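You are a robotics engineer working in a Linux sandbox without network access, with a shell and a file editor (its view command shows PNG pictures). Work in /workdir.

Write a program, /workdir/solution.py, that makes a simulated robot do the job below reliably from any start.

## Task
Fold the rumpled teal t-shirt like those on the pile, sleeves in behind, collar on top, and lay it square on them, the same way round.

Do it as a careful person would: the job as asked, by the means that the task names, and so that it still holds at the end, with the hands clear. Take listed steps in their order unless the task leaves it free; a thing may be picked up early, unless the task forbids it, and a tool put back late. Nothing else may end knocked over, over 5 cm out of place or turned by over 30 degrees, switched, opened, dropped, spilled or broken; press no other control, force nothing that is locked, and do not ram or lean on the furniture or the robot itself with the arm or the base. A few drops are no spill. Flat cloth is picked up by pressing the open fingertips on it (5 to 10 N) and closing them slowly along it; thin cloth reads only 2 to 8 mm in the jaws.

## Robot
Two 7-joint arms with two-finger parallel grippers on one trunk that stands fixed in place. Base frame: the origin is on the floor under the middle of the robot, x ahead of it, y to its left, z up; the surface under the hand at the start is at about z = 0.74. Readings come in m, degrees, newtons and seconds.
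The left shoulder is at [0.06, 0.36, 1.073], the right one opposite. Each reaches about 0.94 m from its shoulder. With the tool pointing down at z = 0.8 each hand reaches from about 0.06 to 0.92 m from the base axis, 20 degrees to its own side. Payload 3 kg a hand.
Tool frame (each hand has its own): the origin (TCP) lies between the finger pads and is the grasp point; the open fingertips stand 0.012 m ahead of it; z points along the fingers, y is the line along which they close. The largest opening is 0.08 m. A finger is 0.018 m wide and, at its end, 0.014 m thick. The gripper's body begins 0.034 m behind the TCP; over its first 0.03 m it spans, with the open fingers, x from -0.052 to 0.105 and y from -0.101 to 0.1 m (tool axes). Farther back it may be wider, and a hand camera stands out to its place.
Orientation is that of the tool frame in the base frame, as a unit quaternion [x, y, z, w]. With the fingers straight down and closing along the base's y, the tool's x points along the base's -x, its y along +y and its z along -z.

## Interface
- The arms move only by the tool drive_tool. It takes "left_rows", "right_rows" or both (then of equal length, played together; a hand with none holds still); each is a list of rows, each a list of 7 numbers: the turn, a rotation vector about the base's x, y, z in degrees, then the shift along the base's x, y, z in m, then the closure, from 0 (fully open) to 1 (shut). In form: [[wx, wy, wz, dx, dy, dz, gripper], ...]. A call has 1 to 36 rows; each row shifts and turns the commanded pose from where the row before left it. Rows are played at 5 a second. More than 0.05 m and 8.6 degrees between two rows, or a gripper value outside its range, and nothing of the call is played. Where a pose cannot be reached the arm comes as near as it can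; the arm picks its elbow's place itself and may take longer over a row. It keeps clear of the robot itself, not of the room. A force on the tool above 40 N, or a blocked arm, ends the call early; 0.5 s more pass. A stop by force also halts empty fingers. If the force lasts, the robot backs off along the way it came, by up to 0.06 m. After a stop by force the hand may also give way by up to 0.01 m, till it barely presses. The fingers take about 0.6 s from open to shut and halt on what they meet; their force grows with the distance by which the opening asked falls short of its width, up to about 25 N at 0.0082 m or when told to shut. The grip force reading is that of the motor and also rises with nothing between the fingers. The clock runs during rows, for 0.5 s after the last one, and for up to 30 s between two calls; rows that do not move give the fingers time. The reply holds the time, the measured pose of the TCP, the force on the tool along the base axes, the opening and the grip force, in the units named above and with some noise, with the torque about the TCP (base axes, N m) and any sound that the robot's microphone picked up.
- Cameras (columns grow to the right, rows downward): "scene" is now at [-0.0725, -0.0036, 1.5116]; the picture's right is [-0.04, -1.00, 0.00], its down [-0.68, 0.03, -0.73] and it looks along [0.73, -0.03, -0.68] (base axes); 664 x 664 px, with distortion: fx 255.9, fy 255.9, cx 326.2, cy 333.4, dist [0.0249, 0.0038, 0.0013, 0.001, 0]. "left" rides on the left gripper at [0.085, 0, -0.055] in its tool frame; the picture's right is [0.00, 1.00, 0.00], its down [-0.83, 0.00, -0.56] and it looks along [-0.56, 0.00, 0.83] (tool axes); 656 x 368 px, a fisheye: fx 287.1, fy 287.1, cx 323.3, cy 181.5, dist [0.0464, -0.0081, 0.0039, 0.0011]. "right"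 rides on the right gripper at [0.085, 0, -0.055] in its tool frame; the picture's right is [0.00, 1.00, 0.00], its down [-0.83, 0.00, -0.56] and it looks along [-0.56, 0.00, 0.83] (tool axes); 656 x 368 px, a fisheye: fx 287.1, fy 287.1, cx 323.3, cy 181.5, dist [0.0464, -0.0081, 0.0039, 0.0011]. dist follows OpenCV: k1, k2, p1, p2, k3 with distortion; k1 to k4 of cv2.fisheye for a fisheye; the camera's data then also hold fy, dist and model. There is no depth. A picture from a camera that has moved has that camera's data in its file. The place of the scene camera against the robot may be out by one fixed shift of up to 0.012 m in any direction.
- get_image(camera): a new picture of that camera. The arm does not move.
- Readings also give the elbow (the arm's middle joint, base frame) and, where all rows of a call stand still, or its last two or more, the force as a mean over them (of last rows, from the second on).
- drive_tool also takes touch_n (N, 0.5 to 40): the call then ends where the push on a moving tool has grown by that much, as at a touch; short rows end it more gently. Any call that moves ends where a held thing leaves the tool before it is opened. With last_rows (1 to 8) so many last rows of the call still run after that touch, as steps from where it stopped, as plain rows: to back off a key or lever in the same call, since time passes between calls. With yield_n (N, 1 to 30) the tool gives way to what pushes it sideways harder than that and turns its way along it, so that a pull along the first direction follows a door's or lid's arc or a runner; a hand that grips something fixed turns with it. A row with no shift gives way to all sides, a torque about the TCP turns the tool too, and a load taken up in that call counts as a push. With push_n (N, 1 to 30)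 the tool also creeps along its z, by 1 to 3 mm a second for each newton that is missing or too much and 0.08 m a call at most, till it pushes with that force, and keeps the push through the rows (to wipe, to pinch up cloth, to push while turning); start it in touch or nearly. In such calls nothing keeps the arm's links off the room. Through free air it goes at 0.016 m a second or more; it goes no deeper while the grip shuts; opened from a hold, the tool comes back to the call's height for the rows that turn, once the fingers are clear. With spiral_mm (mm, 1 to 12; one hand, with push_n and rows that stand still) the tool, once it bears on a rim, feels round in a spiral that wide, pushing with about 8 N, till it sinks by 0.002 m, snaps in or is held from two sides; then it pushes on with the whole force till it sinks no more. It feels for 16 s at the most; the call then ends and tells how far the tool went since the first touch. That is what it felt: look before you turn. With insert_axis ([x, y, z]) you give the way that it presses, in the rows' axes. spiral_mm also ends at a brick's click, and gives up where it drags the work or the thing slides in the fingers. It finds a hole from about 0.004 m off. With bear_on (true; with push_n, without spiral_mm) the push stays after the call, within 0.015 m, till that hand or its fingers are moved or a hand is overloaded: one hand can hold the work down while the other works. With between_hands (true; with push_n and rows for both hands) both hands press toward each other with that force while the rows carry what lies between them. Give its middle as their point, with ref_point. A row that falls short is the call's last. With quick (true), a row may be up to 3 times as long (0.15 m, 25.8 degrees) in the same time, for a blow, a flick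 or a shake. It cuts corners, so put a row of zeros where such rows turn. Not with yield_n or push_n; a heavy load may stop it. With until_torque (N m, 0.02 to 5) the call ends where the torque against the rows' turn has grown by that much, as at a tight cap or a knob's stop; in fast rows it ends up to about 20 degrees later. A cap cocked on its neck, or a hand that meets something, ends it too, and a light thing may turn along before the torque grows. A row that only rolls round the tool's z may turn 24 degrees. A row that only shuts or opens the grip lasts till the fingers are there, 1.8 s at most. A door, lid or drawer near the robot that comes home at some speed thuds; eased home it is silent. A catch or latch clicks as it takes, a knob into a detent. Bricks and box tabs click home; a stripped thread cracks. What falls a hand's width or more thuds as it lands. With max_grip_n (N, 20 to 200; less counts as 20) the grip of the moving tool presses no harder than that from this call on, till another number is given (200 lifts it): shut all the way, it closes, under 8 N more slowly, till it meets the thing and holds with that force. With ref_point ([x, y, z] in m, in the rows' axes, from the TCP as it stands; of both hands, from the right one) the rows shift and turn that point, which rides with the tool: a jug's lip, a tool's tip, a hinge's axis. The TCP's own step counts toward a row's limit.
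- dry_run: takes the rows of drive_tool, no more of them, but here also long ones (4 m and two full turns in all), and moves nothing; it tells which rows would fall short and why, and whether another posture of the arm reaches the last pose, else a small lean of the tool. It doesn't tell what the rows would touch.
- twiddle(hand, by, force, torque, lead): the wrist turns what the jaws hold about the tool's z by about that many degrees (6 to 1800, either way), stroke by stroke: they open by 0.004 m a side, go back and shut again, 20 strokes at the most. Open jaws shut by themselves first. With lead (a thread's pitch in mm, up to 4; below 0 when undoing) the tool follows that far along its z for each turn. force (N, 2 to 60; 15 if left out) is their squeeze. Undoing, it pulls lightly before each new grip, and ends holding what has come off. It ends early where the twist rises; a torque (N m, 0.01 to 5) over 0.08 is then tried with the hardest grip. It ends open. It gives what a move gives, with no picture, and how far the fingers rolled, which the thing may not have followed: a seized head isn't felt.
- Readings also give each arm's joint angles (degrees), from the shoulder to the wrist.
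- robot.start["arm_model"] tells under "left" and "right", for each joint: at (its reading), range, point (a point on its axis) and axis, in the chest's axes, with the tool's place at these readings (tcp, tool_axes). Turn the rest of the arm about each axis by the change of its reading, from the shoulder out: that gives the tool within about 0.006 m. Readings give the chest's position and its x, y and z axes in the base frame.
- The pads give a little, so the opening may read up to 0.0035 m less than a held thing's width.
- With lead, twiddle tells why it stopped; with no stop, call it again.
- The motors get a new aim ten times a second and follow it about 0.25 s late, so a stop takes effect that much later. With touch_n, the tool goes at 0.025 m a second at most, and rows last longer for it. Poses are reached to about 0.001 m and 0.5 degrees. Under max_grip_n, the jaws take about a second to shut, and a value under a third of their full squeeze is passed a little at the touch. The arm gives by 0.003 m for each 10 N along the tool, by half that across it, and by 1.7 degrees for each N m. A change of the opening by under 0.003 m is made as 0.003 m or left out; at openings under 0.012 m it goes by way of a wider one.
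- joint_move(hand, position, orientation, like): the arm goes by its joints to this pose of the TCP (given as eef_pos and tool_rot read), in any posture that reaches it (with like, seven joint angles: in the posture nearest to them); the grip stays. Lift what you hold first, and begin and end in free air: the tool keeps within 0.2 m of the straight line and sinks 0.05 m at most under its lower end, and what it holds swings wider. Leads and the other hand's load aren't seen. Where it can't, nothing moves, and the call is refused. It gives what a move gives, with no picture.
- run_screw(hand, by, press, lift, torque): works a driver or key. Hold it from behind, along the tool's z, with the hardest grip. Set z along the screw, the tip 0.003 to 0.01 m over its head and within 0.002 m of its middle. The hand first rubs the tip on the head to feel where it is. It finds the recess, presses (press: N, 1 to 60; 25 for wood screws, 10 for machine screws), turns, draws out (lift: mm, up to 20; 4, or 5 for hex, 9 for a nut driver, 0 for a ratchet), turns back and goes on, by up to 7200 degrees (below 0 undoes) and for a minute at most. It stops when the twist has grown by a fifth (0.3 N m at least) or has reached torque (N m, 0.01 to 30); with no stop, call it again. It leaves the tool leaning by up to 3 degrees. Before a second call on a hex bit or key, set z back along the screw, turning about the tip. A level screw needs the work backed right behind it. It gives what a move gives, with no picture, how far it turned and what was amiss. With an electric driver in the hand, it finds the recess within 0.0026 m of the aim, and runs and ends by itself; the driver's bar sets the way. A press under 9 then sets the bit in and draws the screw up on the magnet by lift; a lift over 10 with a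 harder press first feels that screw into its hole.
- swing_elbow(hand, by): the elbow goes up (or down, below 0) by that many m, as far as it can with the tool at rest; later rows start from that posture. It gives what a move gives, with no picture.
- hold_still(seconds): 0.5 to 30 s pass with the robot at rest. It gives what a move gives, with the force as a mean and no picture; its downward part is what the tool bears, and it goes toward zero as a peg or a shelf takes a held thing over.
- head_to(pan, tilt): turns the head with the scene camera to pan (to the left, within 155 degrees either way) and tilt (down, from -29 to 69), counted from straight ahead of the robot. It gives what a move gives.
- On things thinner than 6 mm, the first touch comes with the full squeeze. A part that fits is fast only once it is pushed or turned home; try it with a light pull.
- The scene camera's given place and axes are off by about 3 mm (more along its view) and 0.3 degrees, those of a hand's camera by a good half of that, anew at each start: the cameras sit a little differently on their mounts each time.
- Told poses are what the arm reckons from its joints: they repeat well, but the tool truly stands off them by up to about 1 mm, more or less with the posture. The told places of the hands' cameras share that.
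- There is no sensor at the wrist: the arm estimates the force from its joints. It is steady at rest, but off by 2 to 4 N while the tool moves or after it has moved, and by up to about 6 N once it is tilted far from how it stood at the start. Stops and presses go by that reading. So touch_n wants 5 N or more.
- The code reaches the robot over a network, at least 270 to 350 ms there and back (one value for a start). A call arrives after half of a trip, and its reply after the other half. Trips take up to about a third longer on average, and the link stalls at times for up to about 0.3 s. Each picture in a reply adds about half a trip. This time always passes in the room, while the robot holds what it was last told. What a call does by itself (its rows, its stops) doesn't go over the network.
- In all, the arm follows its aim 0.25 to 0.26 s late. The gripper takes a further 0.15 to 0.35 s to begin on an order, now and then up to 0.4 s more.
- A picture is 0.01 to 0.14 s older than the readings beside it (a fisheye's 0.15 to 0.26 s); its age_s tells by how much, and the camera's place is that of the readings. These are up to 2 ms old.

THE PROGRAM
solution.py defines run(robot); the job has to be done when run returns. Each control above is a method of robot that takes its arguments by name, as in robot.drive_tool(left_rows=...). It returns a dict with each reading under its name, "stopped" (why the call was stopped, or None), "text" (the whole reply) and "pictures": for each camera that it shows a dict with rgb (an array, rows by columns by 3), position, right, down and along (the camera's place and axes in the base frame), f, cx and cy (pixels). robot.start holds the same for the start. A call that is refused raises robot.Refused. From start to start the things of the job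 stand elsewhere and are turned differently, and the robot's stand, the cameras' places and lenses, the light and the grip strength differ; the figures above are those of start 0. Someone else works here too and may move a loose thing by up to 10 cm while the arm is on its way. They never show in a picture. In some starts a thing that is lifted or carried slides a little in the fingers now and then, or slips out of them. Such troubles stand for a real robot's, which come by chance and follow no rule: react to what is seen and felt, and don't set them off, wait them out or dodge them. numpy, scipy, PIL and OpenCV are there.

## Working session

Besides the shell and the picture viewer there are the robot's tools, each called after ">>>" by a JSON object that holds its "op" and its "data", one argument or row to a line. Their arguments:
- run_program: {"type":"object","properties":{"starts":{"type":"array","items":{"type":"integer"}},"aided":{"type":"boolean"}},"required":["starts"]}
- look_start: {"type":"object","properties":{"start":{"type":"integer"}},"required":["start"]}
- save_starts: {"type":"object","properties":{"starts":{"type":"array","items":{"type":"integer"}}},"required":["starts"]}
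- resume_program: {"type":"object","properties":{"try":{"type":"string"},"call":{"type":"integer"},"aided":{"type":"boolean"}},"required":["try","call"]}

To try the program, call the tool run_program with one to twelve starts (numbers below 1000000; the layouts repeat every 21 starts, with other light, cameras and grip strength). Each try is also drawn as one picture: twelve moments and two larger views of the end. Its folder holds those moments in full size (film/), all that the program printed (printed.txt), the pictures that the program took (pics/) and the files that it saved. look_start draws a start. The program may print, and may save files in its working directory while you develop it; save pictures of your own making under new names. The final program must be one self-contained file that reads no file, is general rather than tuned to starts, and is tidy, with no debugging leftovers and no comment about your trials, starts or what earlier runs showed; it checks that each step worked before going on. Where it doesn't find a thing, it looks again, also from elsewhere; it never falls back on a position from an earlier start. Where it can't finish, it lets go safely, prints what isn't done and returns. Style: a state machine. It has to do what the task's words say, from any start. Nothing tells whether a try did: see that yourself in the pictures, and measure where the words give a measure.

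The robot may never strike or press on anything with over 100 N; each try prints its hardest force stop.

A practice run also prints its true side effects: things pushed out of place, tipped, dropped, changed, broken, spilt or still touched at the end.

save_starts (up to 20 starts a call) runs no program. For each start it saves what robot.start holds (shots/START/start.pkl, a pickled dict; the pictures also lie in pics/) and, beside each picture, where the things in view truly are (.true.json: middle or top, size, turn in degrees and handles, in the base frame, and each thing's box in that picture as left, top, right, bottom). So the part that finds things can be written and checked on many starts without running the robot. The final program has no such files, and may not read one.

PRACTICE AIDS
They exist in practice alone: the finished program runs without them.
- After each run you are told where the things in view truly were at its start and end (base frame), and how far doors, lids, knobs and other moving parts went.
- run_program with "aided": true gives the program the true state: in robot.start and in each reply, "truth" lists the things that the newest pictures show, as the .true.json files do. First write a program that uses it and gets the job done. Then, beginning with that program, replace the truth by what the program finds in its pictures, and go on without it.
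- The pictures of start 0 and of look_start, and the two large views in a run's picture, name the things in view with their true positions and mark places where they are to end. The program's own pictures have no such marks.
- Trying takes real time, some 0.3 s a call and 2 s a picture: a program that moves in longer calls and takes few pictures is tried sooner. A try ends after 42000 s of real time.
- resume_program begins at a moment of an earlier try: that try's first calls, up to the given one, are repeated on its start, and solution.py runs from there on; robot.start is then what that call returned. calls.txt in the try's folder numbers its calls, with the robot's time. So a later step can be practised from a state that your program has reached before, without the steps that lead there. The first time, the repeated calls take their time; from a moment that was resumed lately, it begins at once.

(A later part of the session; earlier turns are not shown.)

```bash
cat /workdir/runs/008_start0/log.txt; ls /workdir/runs/008_start0; wc /workdir/dev/src/*; cat /workdir/dev/src/z_dev.py
```

```text
lane 0 {'TIME_LIMIT': 215, 'FLIP': True, 'BISECT': False, 'HEM_NARROWER': 0, 'PACKET_OPENING': 0.05, 'PACKET_LEAN': 30}
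state survey
   c1 t=2.3 r=7 l[0.64,0.081,1.1] F[0,0,0] w80.0 r[0.5,-0.35,1.02] F[0,1,0] w80.0  
Traceback (most recent call last):
  File "solution.py", line 952, in run
    try: DevJob(Proxy(robot)).run()
         ~~~~~~~~~~~~~~~~~~~~~~~~^^
  File "solution.py", line 505, in run
    state = state()
  File "solution.py", line 597, in survey
    picture = self.picture('left')
  File "solution.py", line 525, in picture
    return self.robot.get_image(camera=camera)['pictures'][camera]
           ~~~~~~~~~~~~~~~~~~~~^^^^^^^^^^^^^^^
  File "solution.py", line 930, in call
    'truth': [o for o in t if 'shirt' in o['name']], 'hands': {h: list(R[h + '_eef_pos']) for h in HANDS}}, open(nm + '.json', 'w'))
                                                                       ~^^^^^^^^^^^^^^^^
KeyError: 'left_eef_pos'

calls.txt
film
film.png
log.txt
p002_survey_left.png
pics
printed.txt
solution.py
   47   152  1142 /workdir/dev/src/a_base.py
  248  1464 11720 /workdir/dev/src/b_vision.py
  169   841  7188 /workdir/dev/src/c_arms.py
  443  2655 23295 /workdir/dev/src/d_job.py
   46   323  2581 /workdir/dev/src/z_dev.py
  953  5435 45926 total


# ======================= dev hooks
import json, time, traceback
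LOG = open('log.txt', 'w')
def fmt(x):
    if isinstance(x, (float, np.floating)): return '%.4g' % x
    if isinstance(x, np.ndarray): return str(np.round(x, 3).tolist()).replace(' ', '')
    if isinstance(x, (list, tuple)): return '(' + ' '.join(map(fmt, x)) + ')'
    return str(x)
def log(*a): print(*map(fmt, a), file=LOG, flush=True)
class Proxy:
    def __init__(s, r):
        s.r = r; s.start = r.start; s.Refused = r.Refused; s.n = 0; s.t0 = time.time(); s.tag = ''
    def __getattr__(s, name):
        def call(**kw):
            R = getattr(s.r, name)(**kw); s.n += 1
            if name == 'get_image':
                t = R.get('truth') or []; t = t['things'] if isinstance(t, dict) else t
                c = kw['camera']; p = R['pictures'][c]; nm = 'p%03d_%s_%s' % (s.n, s.tag, c)
                cv2.imwrite(nm + '.png', np.ascontiguousarray(p['rgb'][..., ::-1]))
                json.dump({**{k: (v.tolist() if hasattr(v, 'tolist') else v) for k, v in p.items() if k != 'rgb'},
                           'truth': [o for o in t if 'shirt' in o['name']], 'hands': {h: list(R[h + '_eef_pos']) for h in HANDS}}, open(nm + '.json', 'w'))
                log('   c%d pic %s' % (s.n, nm), [o['lies_open'] for o in t if 'lies_open' in o])
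            elif 'time' in R and name != 'dry_run':
                log('   c%d t=%.1f r=%.0f' % (s.n, R['time'], time.time() - s.t0), ' '.join('%s%s F%s w%.1f' % (h[0], fmt(np.array(R[h + '_eef_pos'])), fmt(np.round(R[h + '_ft_force']).astype(int)), 1000 * R[h + '_grip_width']) for h in HANDS),
                    'TOUCH' if 'changed by as much' in (R['stopped'] or '') else (R['stopped'] or '')[:200], R['text'].split('time:')[0][:250].replace('\n', ' ') if 'short' in R['text'] else '')
            return R
        return call
class DevJob(Job):
    def note(s, *w):
        log(*w)
        if w[0] == 'state': s.robot.tag = w[1] if w[1] != 'inspect' else s.stage.replace(' ', '')
        if w[0] in PICS:
            s.robot.tag = w[0]
            for c in PICS[w[0]]: s.picture(c)
    def choose(s):
        t = s.arms.reading['time']; nxt = super().choose()
        if nxt and nxt.__name__ in ('take_tip', 'take_side') and t > LOOSE_LIMIT: log('CAP'); return None
        return nxt
LOOSE_LIMIT = 125
PICS = {'hang': ['scene'], 'span': ['scene'], 'lifted': ['scene', 'right'], 'over': ['scene'], 'laid': ['scene']}
def run(robot):
    vary(lane(robot))
    try: DevJob(Proxy(robot)).run()
    except Exception: log(traceback.format_exc()); print('CRASH')
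```

```bash
cd /workdir/dev; cat src/a_base.py src/b_vision.py
```

```text
"""Fold a rumpled t-shirt like those on the pile and lay it square on them."""
import cv2
import numpy as np
from scipy import ndimage
from scipy.spatial.transform import Rotation

TABLE_Z = 0.74
HANDS = ('left', 'right')
SIDE = {'left': 1, 'right': -1}
OTHER = {'left': 'right', 'right': 'left'}

# Half of a flat t-shirt: (out from the middle line, down from the neck), in m.
NAPE = np.array([0.0, 0.012])
NECK = np.array([0.051, 0.0])
SHOULDER = np.array([0.141, 0.043])
CUFF_TOP = np.array([0.250, 0.122])
CUFF_LOW = np.array([0.191, 0.194])
ARMPIT = np.array([0.1555, 0.178])
HEM = np.array([0.1555, 0.408])
HALF_SHIRT = np.array([NAPE, NECK, SHOULDER, CUFF_TOP, CUFF_LOW, ARMPIT, HEM, [0.0, HEM[1]]])


def unit(degrees):
    a = np.radians(degrees)
    return np.stack([np.cos(a), np.sin(a)], -1)


def bearing(v):
    return float(np.degrees(np.arctan2(v[1], v[0])))


def wrap(degrees):
    return (degrees + 180) % 360 - 180


def length(v):
    return float(np.linalg.norm(v))


def towards(start, end):
    return (end - start) / max(length(end - start), 1e-9)


def left_of(v):
    return np.stack([-v[..., 1], v[..., 0]], -1)


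# ---------------------------------------------------------------- seeing

CELL = 0.002
GRID_CORNER = np.array([1.15, 0.80])
GRID = GRID_CORNER - CELL * np.moveaxis(np.indices((400, 650)), 0, -1)


def to_cells(points):
    return (GRID_CORNER - np.asarray(points)) / CELL


def project(picture, points):
    """Pixels at which points of the base frame show in a picture."""
    rays = points - np.asarray(picture['position'])
    x, y, z = (rays @ np.asarray(picture[axis]) for axis in ('right', 'down', 'along'))
    k = picture['dist']
    if picture['model'] == 'fisheye':
        r = np.hypot(x, y) + 1e-12
        a = np.arctan2(r, z)
        scale = a * (1 + a**2 * (k[0] + a**2 * (k[1] + a**2 * (k[2] + a**2 * k[3])))) / r
        u, v = x * scale, y * scale
    else:
        x, y = x / np.maximum(z, 1e-3), y / np.maximum(z, 1e-3)
        r2 = x * x + y * y
        scale = 1 + r2 * (k[0] + r2 * (k[1] + r2 * k[4]))
        u = x * scale + 2 * k[2] * x * y + k[3] * (r2 + 2 * x * x)
        v = y * scale + k[2] * (r2 + 2 * y * y) + 2 * k[3] * x * y
    return np.stack([picture['cx'] + picture['f'] * u, picture['cy'] + picture['fy'] * v], -1)


class TopView:
    """A picture redrawn as seen from above, true to scale at height z."""

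    def __init__(self, picture, z):
        self.z, self.eye = z, np.asarray(picture['position'])
        pixels = project(picture, np.dstack([GRID, np.full(GRID.shape[:2], z)])).astype(np.float32)
        rgb = cv2.remap(np.ascontiguousarray(picture['rgb']), pixels, None, cv2.INTER_LINEAR)
        self.rgb = cv2.GaussianBlur(rgb, (0, 0), 0.8).astype(np.float32)
        r, g, b = np.moveaxis(self.rgb, -1, 0)
        self.teal = (r < 0.7 * np.minimum(g, b) - 4) & (b > 0.7 * g) & (g > 0.7 * b)
        self.orange = (r > 1.2 * g + 10) & (r > 1.4 * b)

    def shadow(self, corners, top):
        """The cells that an upright box with this footprint hides."""
        lid = self.eye[:2] + (corners - self.eye[:2]) * (self.eye[2] - self.z) / (self.eye[2] - top)
        cells = np.round(to_cells(np.vstack([corners, lid]))[:, ::-1]).astype(np.int32)
        return cv2.fillConvexPoly(np.zeros(self.teal.shape, np.uint8), cv2.convexHull(cells), 1) > 0

    def cloths(self, allowed=True):
        """The teal patches of some size, the largest first."""
        labels, _ = ndimage.label(ndimage.binary_opening(self.teal & allowed))
        sizes = np.bincount(labels.ravel())[1:] * CELL**2
        return [Shape(ndimage.binary_fill_holes(labels == i + 1), self)
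                for i in np.argsort(-sizes) if sizes[i] > 0.008]


class Shape:
    """The silhouette of a piece of cloth on the table."""

    def __init__(self, mask, view):
        self.mask, self.view = mask, view
        self.points = GRID[mask]
        self.centre = self.points.mean(0)
        self.area = len(self.points) * CELL**2
        contour = max(cv2.findContours(mask.astype(np.uint8), cv2.RETR_EXTERNAL, cv2.CHAIN_APPROX_NONE)[0], key=len)
        self.outline = GRID[contour[:, 0, 1], contour[:, 0, 0]]
        inside, outside = (cv2.distanceTransform(m.astype(np.uint8), cv2.DIST_L2, 5) for m in (mask, ~mask))
        self.depths = CELL * np.where(mask, inside - 0.5, 0.5 - outside)
        self.shows_print = (mask & view.orange).sum() * CELL**2 > 1e-4

    def depth(self, points, order=1):
        """How far points lie inside the outline; negative outside."""
        return ndimage.map_coordinates(self.depths, np.moveaxis(to_cells(points), -1, 0), order=order, mode='nearest')

    def around(self, point, radius):
        return self.points[np.linalg.norm(self.points - point, axis=1) < radius]

    def farthest_from(self, point):
        return self.outline[np.argmax(np.linalg.norm(self.outline - point, axis=1))]

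    def corner(self, guess, outward, radius=0.03):
        """The point of the outline near a guess that stands out most in a direction."""
        gaps = np.linalg.norm(self.outline - guess, axis=1)
        near = self.outline[gaps < max(radius, gaps.min() + CELL)]
        height = near @ outward
        return near[height > height.max() - CELL].mean(0)

    def inward(self, tip):
        return towards(tip, self.around(tip, 0.04).mean(0))


class Frame:
    """Where a flat shirt lies: its neck, the way down to its hem and the way out to one side."""

    def __init__(self, origin, down, out):
        self.origin, self.down, self.out = origin, down, out

    def to_table(self, points):
        return self.origin + np.asarray(points) @ np.array([self.out, self.down])

    def to_shirt(self, points):
        return (points - self.origin) @ np.array([self.out, self.down]).T


class Pattern:
    """A stretch of the flat shirt's outline, to be found in a silhouette."""

    def __init__(self, corners):
        whole = np.vstack([HALF_SHIRT, HALF_SHIRT[::-1] * [-1, 1]]).astype(np.float32)
        probes = []
        for a, b in zip(corners, corners[1:]):
            across = 0.008 * left_of(towards(a, b))
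            for p in np.linspace(a, b, round(length(b - a) / 0.012), endpoint=False):
                probes += [p - across, p, p + across]
        self.probes = np.array(probes)
        self.depths = np.array([cv2.pointPolygonTest(whole, tuple(p), True) for p in self.probes])

    def misfits(self, shape, poses, mirror, order=1):
        """Mean miss in m for each pose: where the cuff's top lies, and the bearing of the hem."""
        down = unit(poses[:, 2])[:, None]
        local = self.probes - CUFF_TOP
        points = poses[:, None, :2] + local[:, :1] * mirror * left_of(down) + local[:, 1:] * down
        return np.minimum(np.abs(shape.depth(points, order) - self.depths), 0.015).mean(1)

    def settle(self, shape, pose, mirror):
        steps = np.moveaxis(np.indices((3, 3, 3)), 0, -1).reshape(-1, 3) - 1
        for size in [4] * 4 + [2] * 4 + [1] * 4 + [0.5] * 3:
            poses = pose + steps * size * np.array([0.001, 0.001, 0.5])
            misfits = self.misfits(shape, poses, mirror)
            pose = poses[np.argmin(misfits)]
        down = unit(pose[2])
        out = mirror * left_of(down)
        return misfits.min(), Frame(pose[:2] - CUFF_TOP[0] * out - CUFF_TOP[1] * down, down, out)

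    def search(self, shape):
        """The best (misfit, frame) of each handedness at up to two places, the best first."""
        tips = shape.outline[::4]
        turns = np.arange(0, 360, 6)
        poses = np.column_stack([np.repeat(tips, len(turns), 0), np.tile(turns, len(tips))])
        found = []
        for mirror in (1, -1):
            misfits = self.misfits(shape, poses, mirror, order=0)
            for _ in range(2):
                best = poses[np.argmin(misfits)]
                found.append(self.settle(shape, best, mirror))
                misfits[np.linalg.norm(poses[:, :2] - best[:2], axis=1) < 0.05] = np.inf
        return sorted(found, key=lambda fit: fit[0])

    def refit(self, shape, frame):
        pose = np.append(frame.to_table(CUFF_TOP), bearing(frame.down))
        return self.settle(shape, pose, np.sign(frame.out @ left_of(frame.down)))


SLEEVE = Pattern([SHOULDER, CUFF_TOP, CUFF_LOW, ARMPIT, ARMPIT + [0, 0.07]])
WHOLE_SIDE = Pattern([NECK * [-1, 1], *HALF_SHIRT])


class Side:
    """A sleeve in the silhouette, with the hem's corner at the end of its side seam."""

    def __init__(self, shape, misfit, frame):
        self.frame, self.misfit = frame, misfit
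        self.cuff = shape.corner(frame.to_table(CUFF_TOP), frame.out, 0.015)
        self.hem = None
        armpit = frame.to_table(ARMPIT)
        start = np.argmin(np.linalg.norm(shape.outline - armpit, axis=1))
        seams = [np.roll(shape.outline, -start, 0)[::way] for way in (1, -1)]
        seam = min(seams, key=lambda s: length(s[30] - (armpit + 0.06 * frame.down)))
        reach = np.linalg.norm(seam - armpit, axis=1)
        seam_length = HEM[1] - ARMPIT[1]
        seam = seam[:min(190, np.argmax(np.append(reach, 1) > seam_length + 0.06))]
        first = np.argmax(reach > seam_length - 0.05)
        if not 0 < first < len(seam):
            return
        down = towards(armpit, seam[first])
        out = left_of(down) * np.sign(left_of(down) @ frame.out)
        last = first + np.argmax(seam[first:] @ (down + out))
        bulge = np.abs((seam[:last] - armpit) @ left_of(towards(armpit, seam[last]))).max()
        if first < last < len(seam) - 5 and bulge < 0.03 and down @ frame.down > 0.8:
            self.hem = seam[last]


def find_sides(shape):
    sides = [Side(shape, misfit, frame) for misfit, frame in SLEEVE.search(shape) if misfit < 0.0045]
    return [side for side in sides if side.hem is not None]


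def edge_line(along, across, low, high, sign):
    """Straight line (slope, offset) through one long edge between low and high, and its waviness."""
    stations = np.arange(low, high, 0.01)
    edge = np.array([sign * (np.max(sign * across[np.abs(along - s) < 0.005], initial=-1) + CELL / 2)
                     for s in stations])
    line = np.polyfit(stations, edge, 1)
    return line, np.abs(edge - np.polyval(line, stations)).max()


class Oblong:
    """A folded shirt as a rectangle; axis points from its foot to its head."""

    def __init__(self, shape, axis):
        for _ in range(3):
            along, across = ((shape.points - shape.centre) @ v for v in (axis, left_of(axis)))
            low, high = along.min() + 0.025, along.max() - 0.035
            (left, wavy_l), (right, wavy_r) = (edge_line(along, across, low, high, sign) for sign in (1, -1))
            self.axis = axis
            axis = unit(bearing(axis) + np.degrees(np.arctan((left[0] + right[0]) / 2)))
        self.across = left_of(self.axis)
        self.widths = np.polyval(left - right, [low, high])
        self.width, self.wavy = self.widths.mean(), max(wavy_l, wavy_r)
        middle = (left[1] + right[1]) / 2
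        half = 0.35 * self.width
        foot, _ = edge_line(across, along, middle - half, middle + half, -1)
        start = np.polyval(foot, middle)
        self.skew = np.degrees(np.arctan(foot[0]))
        self.length = along.max() + CELL / 2 - start
        self.foot = shape.centre + middle * self.across + start * self.axis
        self.centre = self.foot + self.axis * self.length / 2
        self.notch = along.max() - along[np.abs(across - middle) < 0.01].max(initial=-1)
        self.fill = shape.area / (self.width * self.length)

    def corners(self, margin=0.0):
        a, b = (self.length / 2 + margin) * self.axis, (self.width / 2 + margin) * self.across
        return self.centre + np.array([a + b, a - b, -a - b, b - a])


def as_folded_shirt(shape):
    """The oblong whose head is the side of a silhouette that has the neck's notch."""
    turn = cv2.minAreaRect(shape.outline.astype(np.float32))[2]
    return max((Oblong(shape, unit(turn + 90 * i)) for i in range(4)), key=lambda box: box.notch)


def find_mat(view, shirt):
    """The near and the right edge of the even surface on which the shirt lies."""
    ring = (shirt.depths < -0.01) & (shirt.depths > -0.04)
    blue = view.rgb[..., 2] / np.median(view.rgb[ring][:, 2])
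    blue[ndimage.binary_dilation(view.teal | shirt.mask, iterations=4)] = np.nan
    row, column = to_cells(shirt.centre).astype(int)
    edges = []
    for band, start in ((blue[:, column - 90:column + 90], row), (blue[row - 40:row + 90].T, column)):
        profile = np.ma.median(np.ma.masked_invalid(band[start:]), axis=1).filled(1)
        drop = profile[4:] / np.maximum(profile[:-4], 0.01)
        first = np.argmax(drop < 0.8)
        if drop[first] >= 0.8:
            return None
        edges.append(start + first + np.argmin(drop[first:first + 4]) + 2)
    return GRID_CORNER - CELL * np.array(edges)
```

```bash
cd /workdir/dev; cat src/c_arms.py
```

```text
# ---------------------------------------------------------------- moving
#
# A pose is [x, y, z, yaw, lean x, lean y, opening]: the tool points down, is turned by yaw
# (0: camera toward the robot) and leans so that the fingers point along the lean (degrees).

XY, Z, YAW, LEAN, OPENING = slice(0, 2), 2, 3, slice(4, 6), 6
WIDE_OPEN = 0.08
TOUCH_Z = TABLE_Z + 0.015
POINT_DOWN = Rotation.from_quat([0, 1, 0, 0])
FULL_STRETCH = 0.703


class Interrupted(Exception):
    """A move did not go as planned."""


def pose(xy, z, yaw, lean=(0, 0), opening=0.0):
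    return np.array([*xy, z, yaw, *lean, opening], float)


def changed(old, shift=(0, 0), up=0.0, turn=0.0, opening=None):
    new = old + [*shift, up, turn, 0, 0, 0]
    if opening is not None:
        new[OPENING] = opening
    return new


def leaning(lean):
    return Rotation.from_rotvec([lean[1], -lean[0], 0], degrees=True)


def rotation(p):
    return leaning(p[LEAN]) * Rotation.from_euler('z', p[YAW], degrees=True) * POINT_DOWN


def shoulder(hand):
    return np.array([0.06, 0.36 * SIDE[hand], 1.073])


def heading(hand, xy):
    return bearing(xy - shoulder(hand)[XY])


def fingers_axis(p):
    tilt = np.radians(length(p[LEAN]))
    return np.append(np.sin(tilt) * towards(0, p[LEAN]), -np.cos(tilt))


def wrist(p):
    return p[:3] - 0.207 * fingers_axis(p)


def stretch(hand, p):
    """Distance from the shoulder to the end of the forearm in this pose."""
    axis, span = fingers_axis(p), wrist(p) - shoulder(hand)
    return np.hypot(span @ axis, length(span - (span @ axis) * axis) - 0.088)


def reaching(hand, xy, z, yaw, opening=0.0, least_lean=0):
    """A pose in the air that leans outward as far as the reach needs."""
    outward = unit(heading(hand, np.asarray(xy)))
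    options = [pose(xy, z, yaw, tilt * outward, opening) for tilt in range(least_lean, 56, 2)]
    return min(options, key=lambda p: max(stretch(hand, p), FULL_STRETCH - 0.008))


def apart(poses):
    """Whether each wrist keeps clear of the other arm, seen from above."""
    for hand in HANDS:
        own, base, other = wrist(poses[hand])[XY], shoulder(OTHER[hand])[XY], wrist(poses[OTHER[hand]])[XY]
        arm = towards(base, other)
        beside = SIDE[hand] * (own - base) @ left_of(arm)
        if length(own - other) < 0.19 or (beside < 0.12 and (own - other) @ arm < 0.1):
            return False
    return True


class Arms:
    """Both arms, driven from pose to pose."""

    def __init__(self, robot):
        self.robot, self.reading = robot, robot.start
        self.aim = {}
        for hand in HANDS:
            self.aim[hand] = pose((0, 0), 0, 0, opening=self.reading[hand + '_grip_width'])
            self.aim[hand] = self.measured(hand)

    def measured(self, hand):
        turned = Rotation.from_quat(self.reading[hand + '_tool_rot'])
        axis = turned.apply([0, 0, 1])
        lean = np.degrees(np.arccos(np.clip(-axis[2], -1, 1))) * towards(0, axis[XY])
        yaw = bearing((leaning(lean).inv() * turned).apply([-1, 0, 0]))
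        aim, position = self.aim[hand], self.reading[hand + '_eef_pos']
        return pose(position[:2], position[2], aim[YAW] + wrap(yaw - aim[YAW]), lean, aim[OPENING])

    def holds(self, hand):
        return self.aim[hand][OPENING] == 0 and self.reading[hand + '_grip_width'] > 0.0008

    def holding(self):
        return [hand for hand in HANDS if self.holds(hand)]

    def plan(self, legs):
        """The poses of each hand, row by row. A leg maps hands to poses, and 'step' to m a row."""
        tracks = {hand: [self.aim[hand]] for hand in HANDS if any(hand in leg for leg in legs)}
        for leg in legs:
            moves = {hand: leg.get(hand, track[-1]) - track[-1] for hand, track in tracks.items()}
            count = max(max(length(move[:3]) / leg.get('step', 0.049), length(move[3:6]) / 8.4)
                        for move in moves.values())
            count = max(leg.get('rows', 1), int(np.ceil(count - 1e-6)))
            for hand, track in tracks.items():
                track.extend(track[-1] + np.outer(np.arange(1, count + 1) / count, moves[hand]))
        return tracks

    def play(self, tracks, **options):
        """Drives along the tracks and returns why that was stopped, or None."""
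        for first in range(0, len(next(iter(tracks.values()))) - 1, 36):
            rows = {}
            for hand, track in tracks.items():
                part = track[first:first + 37]
                rows[hand + '_rows'] = [
                    [*map(float, (rotation(b) * rotation(a).inv()).as_rotvec(degrees=True)),
                     *map(float, b[:3] - a[:3]), float(np.clip(1 - b[OPENING] / WIDE_OPEN, 0, 1))]
                    for a, b in zip(part, part[1:])]
                self.aim[hand] = part[-1].copy()
                self.aim[hand][OPENING] = round(part[-1][OPENING], 4)
            self.reading = self.robot.drive_tool(**rows, **options)
            if self.reading['stopped']:
                self.aim.update({hand: self.measured(hand) for hand in tracks})
                return self.reading['stopped']
        return None

    def move(self, *legs):
        """Moves leg by leg and makes sure that the hands arrive and keep what they hold."""
        tracks = self.plan(legs)
        carrying = [hand for hand in self.holding() if hand not in tracks or tracks[hand][-1][OPENING] < 1e-6]
        stopped = self.play(tracks)
        if stopped:
            raise Interrupted(stopped)
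        for hand in tracks:
            aim, actual = self.aim[hand], self.measured(hand)
            miss = length(aim[:3] - actual[:3])
            if miss > 0.006 or length(aim[3:6] - actual[3:6]) > 3:
                self.aim[hand] = actual
            if miss > 0.025:
                raise Interrupted(f'the {hand} hand fell short by {miss:.3f} m')
        if not all(self.holds(hand) for hand in carrying):
            raise Interrupted('the cloth slipped out of the fingers')

    def pinch(self, hands, floor=TOUCH_Z):
        """Presses the open fingertips on the cloth below them and shuts them along it."""
        for hand in hands:
            down = changed(self.aim[hand], up=floor - 0.008 - self.aim[hand][Z])
            self.play(self.plan([{hand: down, 'step': 0.005}]), touch_n=6)
        pressed = {hand: changed(self.aim[hand], up=-PRESS, turn=0.2, opening=0.75 * self.aim[hand][OPENING]) for hand in hands}
        shut = {hand: changed(pressed[hand], turn=0.6, opening=0) for hand in hands}
        rested = {hand: changed(shut[hand], turn=-0.8) for hand in hands}
        self.play(self.plan([pressed, {**shut, 'rows': 3}, {**rested, 'rows': 2}]))
        return all(self.holds(hand) for hand in hands)

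    def releasing(self, poses, opening=0.03, shift=(0, 0)):
        """Legs that open the fingers at these poses and lift them clear of the cloth."""
        opened = {hand: changed(p, turn=0.6, opening=opening) for hand, p in poses.items()}
        return [{**opened, 'rows': 2},
                {**{hand: changed(p, shift, up=0.003) for hand, p in opened.items()}, 'rows': 2},
                {hand: changed(p, shift, up=0.06) for hand, p in opened.items()} | {'step': 0.03}]


PRESS = 0.0015
```

```bash
cd /workdir/dev; cat src/d_job.py
```

```text
# ---------------------------------------------------------------- the job

CUFF_HOLD = np.array([0.232, 0.124])
HEM_HOLD = np.array([0.141, 0.394])
TIP_OPENING = 0.04
SIDE_OPENING = 0.035
BISECT = False
FLIP = True
CREASE_LOSS = 0.005
HEM_NARROWER = 0.0
HEM_SHORT = 0.03
PACKET_OPENING = 0.05
PACKET_LEAN = 30
PACKET_DRAG = 0.025
LONG_HOLD = 0.42
TIME_LIMIT = 600


def arch(start, end, z_start, z_end, height):
    """Places (xy, z) over which a held edge is turned from start to end."""
    return [(start + share * (end - start), z_start + share * (z_end - z_start) + rise * height)
            for share, rise in ((0.15, 0.5), (0.5, 1.0), (0.8, 0.5), (1.0, 0.0))]


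class Job:
    """A state machine: each state is a method that returns the next one."""

    def __init__(self, robot):
        self.robot, self.arms = robot, Arms(robot)
        self.pile, self.pile_top = None, TABLE_Z + 0.042
        self.near, self.right = None, None
        self.shirt = None
        self.stage = 'loose'
        self.trailed = 0

    def run(self):
        state = self.survey
        while state:
            self.note('state', state.__name__)
            try:
                state = state()
            except (Interrupted, self.robot.Refused) as why:
                self.note('interrupted', why)
                state = self.recover

    def note(self, *words):
        pass

    # ---- helpers

    @property
    def left(self):
        """The left end of the free part of the mat."""
        return self.pile.corners()[:, 1].min()

    @property
    def middle(self):
        return (self.left + self.right) / 2

    def picture(self, camera):
        return self.robot.get_image(camera=camera)['pictures'][camera]

    def resting(self, hand):
        y = self.left - 0.04 if hand == 'left' else -0.34
        return pose((self.near - 0.02, y), 1.0, -SIDE[hand] * 50, opening=WIDE_OPEN)

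    def looking(self, y):
        return pose((self.near + 0.11, y), 1.1, 0, (-8, 0), WIDE_OPEN)

    def see_shirt(self, hand, z=TABLE_Z + 0.005):
        """Takes a picture, notes where the pile stands now and finds the shirt's silhouette."""
        picture = self.picture(hand)
        for cloth in TopView(picture, TABLE_Z + 0.02).cloths():
            if cloth.shows_print and length(cloth.centre - self.pile.centre) < 0.15:
                box = as_folded_shirt(cloth)
                same = abs(box.length - self.pile.length) < 0.015 and abs(box.width - self.pile.width) < 0.025
                if same and length(box.centre - self.pile.centre) > 0.015:
                    self.pile = box
        view = TopView(picture, z)
        free = ~view.shadow(self.pile.corners(0.008), self.pile_top) & (GRID[..., 1] > self.right - 0.03)
        self.shirt = next(iter(view.cloths(free)), None)
        return self.shirt

    def clear_of_pile(self, p):
        body = p[:3] + rotation(p).apply([[x, y, -0.034] for x, y in ((0.105, 0), (0, 0.1), (0, -0.1))])
        beside = np.abs((body[:, XY] - self.pile.centre) @ np.array([self.pile.axis, self.pile.across]).T)
        over = (beside < np.array([self.pile.length, self.pile.width]) / 2 + 0.005).all(1)
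        return not (over & (body[:, Z] < self.pile_top + 0.003)).any()

    def pinch_options(self, hand, point, pleat, opening):
        """(cost, pose) of the ways to pinch at a point, with the pleat running along a bearing."""
        ahead = heading(hand, point)
        options = []
        for yaw in wrap(pleat) + np.arange(-390, 391, 15):
            if -190 < SIDE[hand] * (yaw - ahead) < 100:
                for tilt in (0, 10, 19):
                    p = pose(point, TOUCH_Z, yaw, tilt * unit(yaw), opening)
                    if stretch(hand, p) < FULL_STRETCH and self.clear_of_pile(p):
                        askew = abs(wrap(2 * (yaw - pleat))) / 2
                        options.append((askew + 0.25 * abs(yaw - ahead + 40 * SIDE[hand]) + 0.3 * tilt, p))
        return sorted(options, key=lambda option: option[0])

    def pair_option(self, targets, opening):
        """The cheapest (cost, poses) in which both hands pinch their (point, pleat), or None."""
        left, right = (self.pinch_options(hand, *targets[hand], opening)[:25] for hand in HANDS)
        pairs = sorted(((a[0] + b[0], {'left': a[1], 'right': b[1]}) for a in left for b in right), key=lambda x: x[0])
        return next((pair for pair in pairs if apart(pair[1])), None)

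    def on_mat(self, point, inward):
        """A point to pinch, moved into the cloth until there is table under it."""
        for _ in range(10):
            if point[0] > self.near - 0.004 and point[1] > self.right + 0.004:
                break
            point = point + 0.005 * inward
        return point

    def grab(self, poses, clearance=0.022, before=()):
        """Brings the hands over the poses and pinches there."""
        self.arms.move(*before, {hand: changed(p, up=clearance + 0.05) for hand, p in poses.items()},
                       {hand: changed(p, up=clearance) for hand, p in poses.items()})
        return self.arms.pinch(list(poses))

    def let_go(self, hands):
        self.arms.move(*self.arms.releasing({hand: self.arms.aim[hand] for hand in hands}))

    # ---- states

    def survey(self):
        """Finds the pile, the shirt and the edges of the mat."""
        for x, y in ((0.64, 0.08), (0.6, 0.22), (0.6, -0.05)):
            self.arms.move({'left': pose((x, y), 1.1, 0, (-8, 0), WIDE_OPEN),
                            'right': pose((0.5, -0.35), 1.02, 50, opening=WIDE_OPEN)}, {})
            picture = self.picture('left')
            cloths = [cloth for cloth in TopView(picture, TABLE_Z + 0.02).cloths() if cloth.area > 0.02]
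            piles = [(as_folded_shirt(cloth), cloth) for cloth in cloths if cloth.shows_print]
            piles = [(box, cloth) for box, cloth in piles if box.wavy < 0.012 and box.fill > 0.88]
            if not piles or len(cloths) < 2:
                continue
            self.pile, stack = piles[0]
            self.shirt = next(cloth for cloth in cloths if cloth is not stack)
            edges = find_mat(TopView(picture, TABLE_Z), self.shirt)
            if edges is not None:
                self.near, self.right = edges
                self.note('pile', self.pile.centre, bearing(self.pile.axis), 'mat', edges)
                return self.choose
        print('Not done: the shirt and its pile were not found.')
        return None

    def inspect(self):
        """Looks at the shirt from above with the hands out of the way."""
        self.arms.move({'right': self.resting('right'), 'left': self.looking(self.middle)}, {})
        if self.see_shirt('left', TABLE_Z + {'strip': 0.008, 'packet': 0.012}.get(self.stage, 0.005)) is None:
            print('Not done: the shirt is out of sight.')
            return None
        return self.choose

    def choose(self):
        """Goes on with the next fold if the last one is good, else opens the shirt out again."""
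        if self.arms.reading['time'] > TIME_LIMIT:
            print('Not done: the shirt could not be folded in time.')
            return None
        stage, self.stage = self.stage, 'loose'
        sides = find_sides(self.shirt)
        self.note('stage', stage, 'area', self.shirt.area, 'sides', [(s.misfit, s.cuff, s.hem) for s in sides])
        if stage == 'one side' and self.one_side_is_folded(sides):
            return self.fold_near_side
        if stage == 'strip' and self.strip_is_neat():
            return self.fold_in_half
        if stage == 'packet' and self.packet_is_neat():
            return self.lay_on_pile
        for side in sides:
            self.side_hold = self.hold_for(side)
            if self.side_hold:
                return self.take_side
        return self.take_tip

    def take_tip(self):
        """Picks the shirt up by the part that sticks out most."""
        outline = self.shirt.outline
        for tip in outline[np.argsort(-np.linalg.norm(outline - self.shirt.centre, axis=1))[::5]]:
            inward = self.shirt.inward(tip)
            point = self.on_mat(tip + 0.018 * inward, inward)
            options = [(cost - 100 * SIDE[hand] * (point[1] - self.middle), hand, p) for hand in HANDS
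                       for cost, p in self.pinch_options(hand, point, bearing(inward), 0.05)[:1]]
            if options:
                break
        else:
            print('Not done: the shirt is out of reach.')
            return None
        _, self.lead, p = min(options, key=lambda option: option[0])
        other = OTHER[self.lead]
        if not self.grab({self.lead: p}, 0.035, [{other: self.resting(other), self.lead: pose(point, 0.98, p[YAW], p[LEAN], 0.05)}]
                         if self.lead == 'right' else []):
            return self.recover
        self.trailed = 0
        return self.trail

    def trail(self):
        """Hangs the shirt from one hand, trails it over the mat and takes its far tip with the other."""
        lead, free, aim = self.lead, OTHER[self.lead], self.arms.aim
        side, yaw = SIDE[lead], -SIDE[lead] * 60
        start = np.array([self.near + 0.06, self.middle - 0.19 * side])
        end = np.array([min(self.near + 0.3, 0.85), self.middle + 0.26 * side])
        legs = self.arms.releasing({free: aim[free]}) if aim[free][Z] < 0.9 else []
        self.arms.move(*legs, {lead: changed(aim[lead], up=0.12), free: self.resting(free)},
                       {lead: reaching(lead, start, 1.25, yaw), free: changed(self.resting(free), (-0.1, 0))},
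                       {lead: reaching(lead, start + 0.75 * (end - start), 0.84, yaw)},
                       {lead: reaching(lead, end, 0.8, yaw), free: self.resting(free)},
                       {free: self.looking(self.middle - 0.12 * side)}, {})
        self.trailed += 1
        for _ in range(3):
            if self.see_shirt(free) is None:
                return self.recover
            tip = self.shirt.farthest_from(end)
            inward = self.shirt.inward(tip)
            point = self.on_mat(tip + 0.016 * inward, inward)
            options = [p for _, p in self.pinch_options(free, point, bearing(inward), TIP_OPENING)
                       if apart({lead: aim[lead], free: p})]
            self.note('length', length(point - end))
            if not options:
                return self.recover
            if self.grab({free: options[0]}):
                self.lead, self.span = free, length(point - end)
                return self.spread if self.span > LONG_HOLD or self.trailed >= 4 else self.trail
            self.arms.move(*self.arms.releasing({free: aim[free]}), {free: self.looking(self.middle - 0.12 * side)}, {})
        return self.recover

    def spread(self):
        """Stretches the shirt between both hands and draws it over the table's edge onto the mat."""
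        y = max(0.02, self.right + 0.27)

        def both(x, z, span, yaw):
            return {hand: reaching(hand, (x, y + SIDE[hand] * span / 2), z, -SIDE[hand] * yaw) for hand in HANDS}

        self.arms.move({hand: changed(self.arms.aim[hand], up=0.1) for hand in HANDS},
                       both(self.near + 0.08, 1.12, self.span - 0.02, 70), both(self.near - 0.08, 1.14, self.span - 0.02, 70))
        self.arms.play(self.arms.plan([both(self.near - 0.08, 1.14, self.span + 0.08, 70) | {'step': 0.005}]), touch_n=5)
        span = self.arms.aim['left'][1] - self.arms.aim['right'][1] - 0.01
        self.note('span', self.span, span)
        far = both(min(self.near + 0.32, 0.86), 0.785, span, 40)
        self.arms.move(both(self.near - 0.12, 0.85, span, 70), both(self.near - 0.02, 0.79, span, 70),
                       both(self.near + 0.2, 0.785, span, 60), far, *self.arms.releasing(far))
        return self.inspect

    def side_targets(self, side):
        """Where to pinch the sleeve and the hem of one side, and how the pleats shall run."""
        down = towards(side.frame.to_table(ARMPIT), side.hem)
        out = left_of(down) * np.sign(left_of(down) @ side.frame.out)
        cuff_in, hem_in = -side.frame.out, -(down + out) / np.sqrt(2)
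        return [(self.on_mat(corner + inset * inward, inward), bearing(inward if BISECT else down))
                for corner, inset, inward in ((side.cuff, 0.018, cuff_in), (side.hem, 0.02, hem_in))]

    def hold_for(self, side):
        """The hand for the sleeve and the poses in which both hands pinch this side, or None."""
        cuff, hem = self.side_targets(side)
        options = []
        for hand in HANDS:
            option = self.pair_option({hand: cuff, OTHER[hand]: hem}, SIDE_OPENING)
            if option:
                options.append((option[0] - 300 * SIDE[hand] * (cuff[0][1] - hem[0][1]), hand, option[1]))
        return min(options, key=lambda option: option[0])[1:] if options else None

    def take_side(self):
        """Pinches a sleeve and the hem's corner below it."""
        self.sleeve_hand, poses = self.side_hold
        return self.fold_far_side if self.grab(poses) else self.recover

    def fold_far_side(self):
        """Draws the shirt flat onto the mat by one side, and turns that side over if its back is up."""
        aim, sleeve, hem = self.arms.aim, self.sleeve_hand, OTHER[self.sleeve_hand]
        yaws = {}
        for hand in HANDS:
            twist = aim[hand][YAW] - bearing(aim[OTHER[hand]][XY] - aim[hand][XY])
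            yaws[hand] = -SIDE[hand] * (90 if abs(wrap(twist)) < 120 else -70)
        lead, span = CUFF_HOLD[0] - HEM_HOLD[0], HEM_HOLD[1] - CUFF_HOLD[1]
        y = max(0.02, self.right + 0.27) if sleeve == 'right' else 0.02
        centre = max(self.near + 0.225, 0.76)
        crease = self.pile_width / 2 + CREASE_LOSS

        def both(hem_x, hem_z, sleeve_x, sleeve_z, least_lean=0):
            return {hand: reaching(hand, (x, y + SIDE[hand] * span / 2), z, yaws[hand], least_lean=least_lean)
                    for hand, x, z in ((hem, hem_x, hem_z), (sleeve, sleeve_x, sleeve_z))}

        gap = self.near - 0.1
        self.arms.move({hand: changed(aim[hand], up=0.08) for hand in HANDS},
                       both(self.near + 0.05, 1.13, self.near + 0.05, 1.13 + lead), both(gap, 1.17, gap, 1.17 + lead))
        self.note('hang')
        self.arms.move(both(gap - 0.02, 0.86, gap - 0.02, 0.86 + lead), both(self.near - 0.01, 0.8, self.near + 0.075, 0.85),
                       both(centre + 0.01, 0.8, centre + 0.09, 0.84), both(centre + 0.115, 0.82, centre + 0.12, 0.945) | {'step': 0.035})
        view = TopView(self.picture('scene'), TABLE_Z + 0.005)
        seen = view.cloths(~view.shadow(self.pile.corners(0.02), self.pile_top) & (GRID[..., 1] > self.right - 0.03))
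        face_up = bool(seen) and seen[0].shows_print
        self.note('face up', face_up, 'yaws', yaws, 'sleeve', sleeve)
        hem_crease = crease - HEM_NARROWER
        end = both(centre + 2 * hem_crease - HEM_HOLD[0], 0.768, centre + 2 * crease - CUFF_HOLD[0], 0.768, 14)
        self.arms.move(both(centre + crease - 0.01, 0.8, centre + crease - 0.015, 0.875, 14) | {'step': 0.03},
                       end | {'step': 0.03}, *self.arms.releasing(end, shift=(-0.01, 0)))
        self.stage = 'loose' if face_up and FLIP else 'one side'
        return self.inspect

    @property
    def pile_width(self):
        return 0.185

    def one_side_is_folded(self, sides):
        """Whether the near half lies flat and the far side's crease runs straight beside the neck."""
        for side in sides:
            if side.frame.out[0] > -0.8:
                continue
            misfit, frame = WHOLE_SIDE.refit(self.shirt, side.frame)
            out, down = frame.to_shirt(self.shirt.points).T
            line, wavy = edge_line(down, out, 0.05, 0.37, -1)
            offsets = -np.polyval(line, [0.05, 0.37])
            self.note('one side', 'misfit', misfit, 'crease', offsets, 'wavy', wavy, 'hem', frame.to_shirt(side.hem), 'cuff', frame.to_shirt(side.cuff), 'origin', frame.origin, bearing(frame.down))
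            if misfit < 0.006 and np.abs(offsets - self.pile_width / 2).max() < 0.05 and wavy < 0.025:
                ends = frame.to_table([[np.polyval(line, v), v] for v in (0.0, HEM[1])])
                along = towards(*ends)
                self.side = side
                self.crease = Frame(ends[0], along, left_of(along) * np.sign(left_of(along) @ frame.out))
                return True
        return False

    def fold_near_side(self):
        """Draws the shirt to the near edge of the mat and turns its near side over."""
        self.collar_way = way = -np.sign(self.crease.down[1])
        sleeve = 'left' if way > 0 else 'right'
        targets = dict(zip((sleeve, OTHER[sleeve]), self.side_targets(self.side)))
        option = self.pair_option(targets, SIDE_OPENING)
        if option is None or not self.grab(option[1]):
            return self.recover
        hem_y = (-0.135 if self.near > 0.545 else -0.155) if way > 0 else min(0.225, self.left - 0.125)
        far_x = max(self.near + 0.003, 0.53) + self.pile_width
        goal = Frame(np.array([far_x, hem_y + way * HEM[1]]), np.array([0, -way]), np.array([-1, 0]))
        legs = [{'step': 0.01}, {'step': 0.035}] + [{'step': 0.04} for _ in range(4)]
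        for hand, (point, _) in targets.items():
            held, aim = self.crease.to_shirt(point), self.arms.aim[hand]
            flap = held[0] - self.pile_width - CREASE_LOSS + (0 if hand == sleeve else HEM_NARROWER)
            start, end = goal.to_table(held), goal.to_table(held - [2 * flap, 0])
            places = [(point - [0.008, 0], 0.763), (start, 0.765)] + arch(start, end, 0.76, 0.772, 0.85 * flap)
            self.note(hand, 'held', held, 'flap', flap)
            for leg, (xy, z) in zip(legs, places):
                leg[hand] = reaching(hand, xy, z, aim[YAW])
        self.arms.move(*legs, *self.arms.releasing({hand: legs[-1][hand] for hand in HANDS}, shift=(0.01, 0)))
        self.stage = 'strip'
        return self.inspect

    def strip_is_neat(self):
        self.box = box = Oblong(self.shirt, np.array([0, self.collar_way]))
        self.note('strip', 'centre', box.centre, bearing(box.axis), 'widths', box.widths, 'length', box.length, 'wavy', box.wavy, 'skew', box.skew, 'notch', box.notch)
        return np.abs(box.widths - self.pile_width).max() < 0.06 and abs(box.length - HEM[1]) < 0.05

    def fold_in_half(self):
        """Carries the hem over to the collar."""
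        box = self.box
        far = box.across * np.sign(box.across[0])
        travel = box.length - HEM_SHORT - 2 * 0.018

        def leaning_apart(hand, xy, z, opening=0.0):
            yaws = (-85, -100, -70, -115, -55, -130, -40) if hand == 'left' else (50, 35)
            options = [pose(xy, z, yaw, 19 * unit(yaw), opening) for yaw in yaws]
            return min(options, key=lambda p: max(stretch(hand, p), FULL_STRETCH - 0.003) - self.clear_of_pile(p))

        poses = {}
        for hand in HANDS:
            outward = towards(0, SIDE[hand] * far - box.axis)
            corner = self.shirt.corner(box.foot + SIDE[hand] * far * box.widths[0] / 2, outward)
            poses[hand] = leaning_apart(hand, corner - 0.022 * outward, TOUCH_Z, SIDE_OPENING)
        if not self.grab(poses):
            return self.recover
        legs = [{'step': 0.025}] + [{'step': 0.04} for _ in range(3)]
        for hand, p in poses.items():
            for leg, (xy, z) in zip(legs, arch(p[XY], p[XY] + travel * box.axis, 0.76, 0.778, 0.42 * travel)):
                leg[hand] = leaning_apart(hand, xy, z)
        self.arms.move(*legs, *self.arms.releasing({hand: legs[-1][hand] for hand in HANDS}, shift=0.006 * box.axis))
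        self.stage = 'packet'
        return self.inspect

    def packet_is_neat(self):
        self.box = box = Oblong(self.shirt, self.box.axis)
        self.note('packet', 'centre', box.centre, bearing(box.axis), 'widths', box.widths, 'length', box.length, 'wavy', box.wavy, 'skew', box.skew, 'fill', box.fill)
        return abs(box.width - self.pile_width) < 0.06 and abs(box.length - self.pile.length) < 0.06

    def lay_on_pile(self):
        """Lifts the folded shirt by its fold and lays it on the pile, front up."""
        box, pile = self.box, self.pile
        turn = wrap(bearing(pile.axis) - bearing(-box.axis))
        yaws = [yaw for yaw in bearing(box.across) + np.arange(-360, 361, 180) if -190 < yaw < 70 and -185 < yaw + turn < 115]
        yaw = min(yaws, key=lambda a: abs(a + 40))
        grip = pose(box.foot + (PACKET_OPENING / 2 - 0.007) * box.axis, TOUCH_Z, yaw, opening=PACKET_OPENING)
        if not self.grab({'left': grip}, 0.035):
            return self.recover
        hang = box.length + 0.01
        lean = PACKET_LEAN * pile.axis
        end = pile.foot + 0.012 * pile.axis
        over = end + (box.length + PACKET_DRAG) * pile.axis

        def at(xy, z):
            p = pose(xy, z, yaw + turn, lean)
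            return p if stretch('left', p) < FULL_STRETCH - 0.005 else reaching('left', xy, z, yaw + turn)

        self.arms.move({'left': changed(grip, 0.01 * box.axis, 0.03, opening=0), 'step': 0.015},
                       {'left': reaching('left', grip[XY] + 0.8 * box.length * box.axis, TABLE_Z + hang + 0.01, yaw), 'step': 0.035},
                       {'left': reaching('left', grip[XY] + 0.9 * box.length * box.axis, self.pile_top + hang + 0.035, yaw), 'step': 0.025})
        self.note('lifted')
        self.arms.move({'left': at(over, self.pile_top + hang + 0.03), 'step': 0.03}, {'rows': 2})
        self.note('over')
        last = {'left': at(end, self.pile_top + 0.025)}
        self.arms.move({'left': at(over, self.pile_top + hang - 0.005), 'step': 0.02},
                       {'left': at(end + 0.03 * pile.axis, self.pile_top + 0.04), 'step': 0.03}, last | {'step': 0.015})
        self.note('laid')
        self.arms.move(*self.arms.releasing(last, shift=-0.01 * pile.axis))
        return self.verify

    def verify(self):
        self.arms.move({'left': pose(self.pile.centre - [0.05, 0.02], 1.03, 0, (-8, 0), WIDE_OPEN)}, {})
        self.picture('left')
        self.arms.move({'left': self.looking(self.middle + 0.1)}, {})
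        self.picture('left')
        return None

    def recover(self):
        """Puts down over the mat whatever is held, opens the hands and starts again from a look."""
        arms = self.arms
        holding = arms.holding()
        if holding and min(arms.aim[hand][0] for hand in holding) < self.near + 0.1 or any(arms.aim[hand][Z] > 0.85 for hand in holding):
            centre = np.mean([arms.aim[hand][XY] for hand in holding], 0)
            shift = np.array([self.near + 0.2, self.middle]) - centre
            for z in (1.0, 0.82):
                legs = {hand: reaching(hand, arms.aim[hand][XY] + shift * (z == 1.0), z, arms.aim[hand][YAW]) if hand in holding
                        else self.resting(hand) for hand in HANDS}
                arms.play(arms.plan([legs]))
        low = {hand: arms.aim[hand] for hand in HANDS if arms.aim[hand][Z] < 0.9}
        if low:
            arms.play(arms.plan(arms.releasing(low)))
        self.setbacks = getattr(self, 'setbacks', 0) + 1
        if self.setbacks > 8:
            print('Not done: too many setbacks.')
            return None
        return self.inspect


def run(robot):
    Job(robot).run()
```

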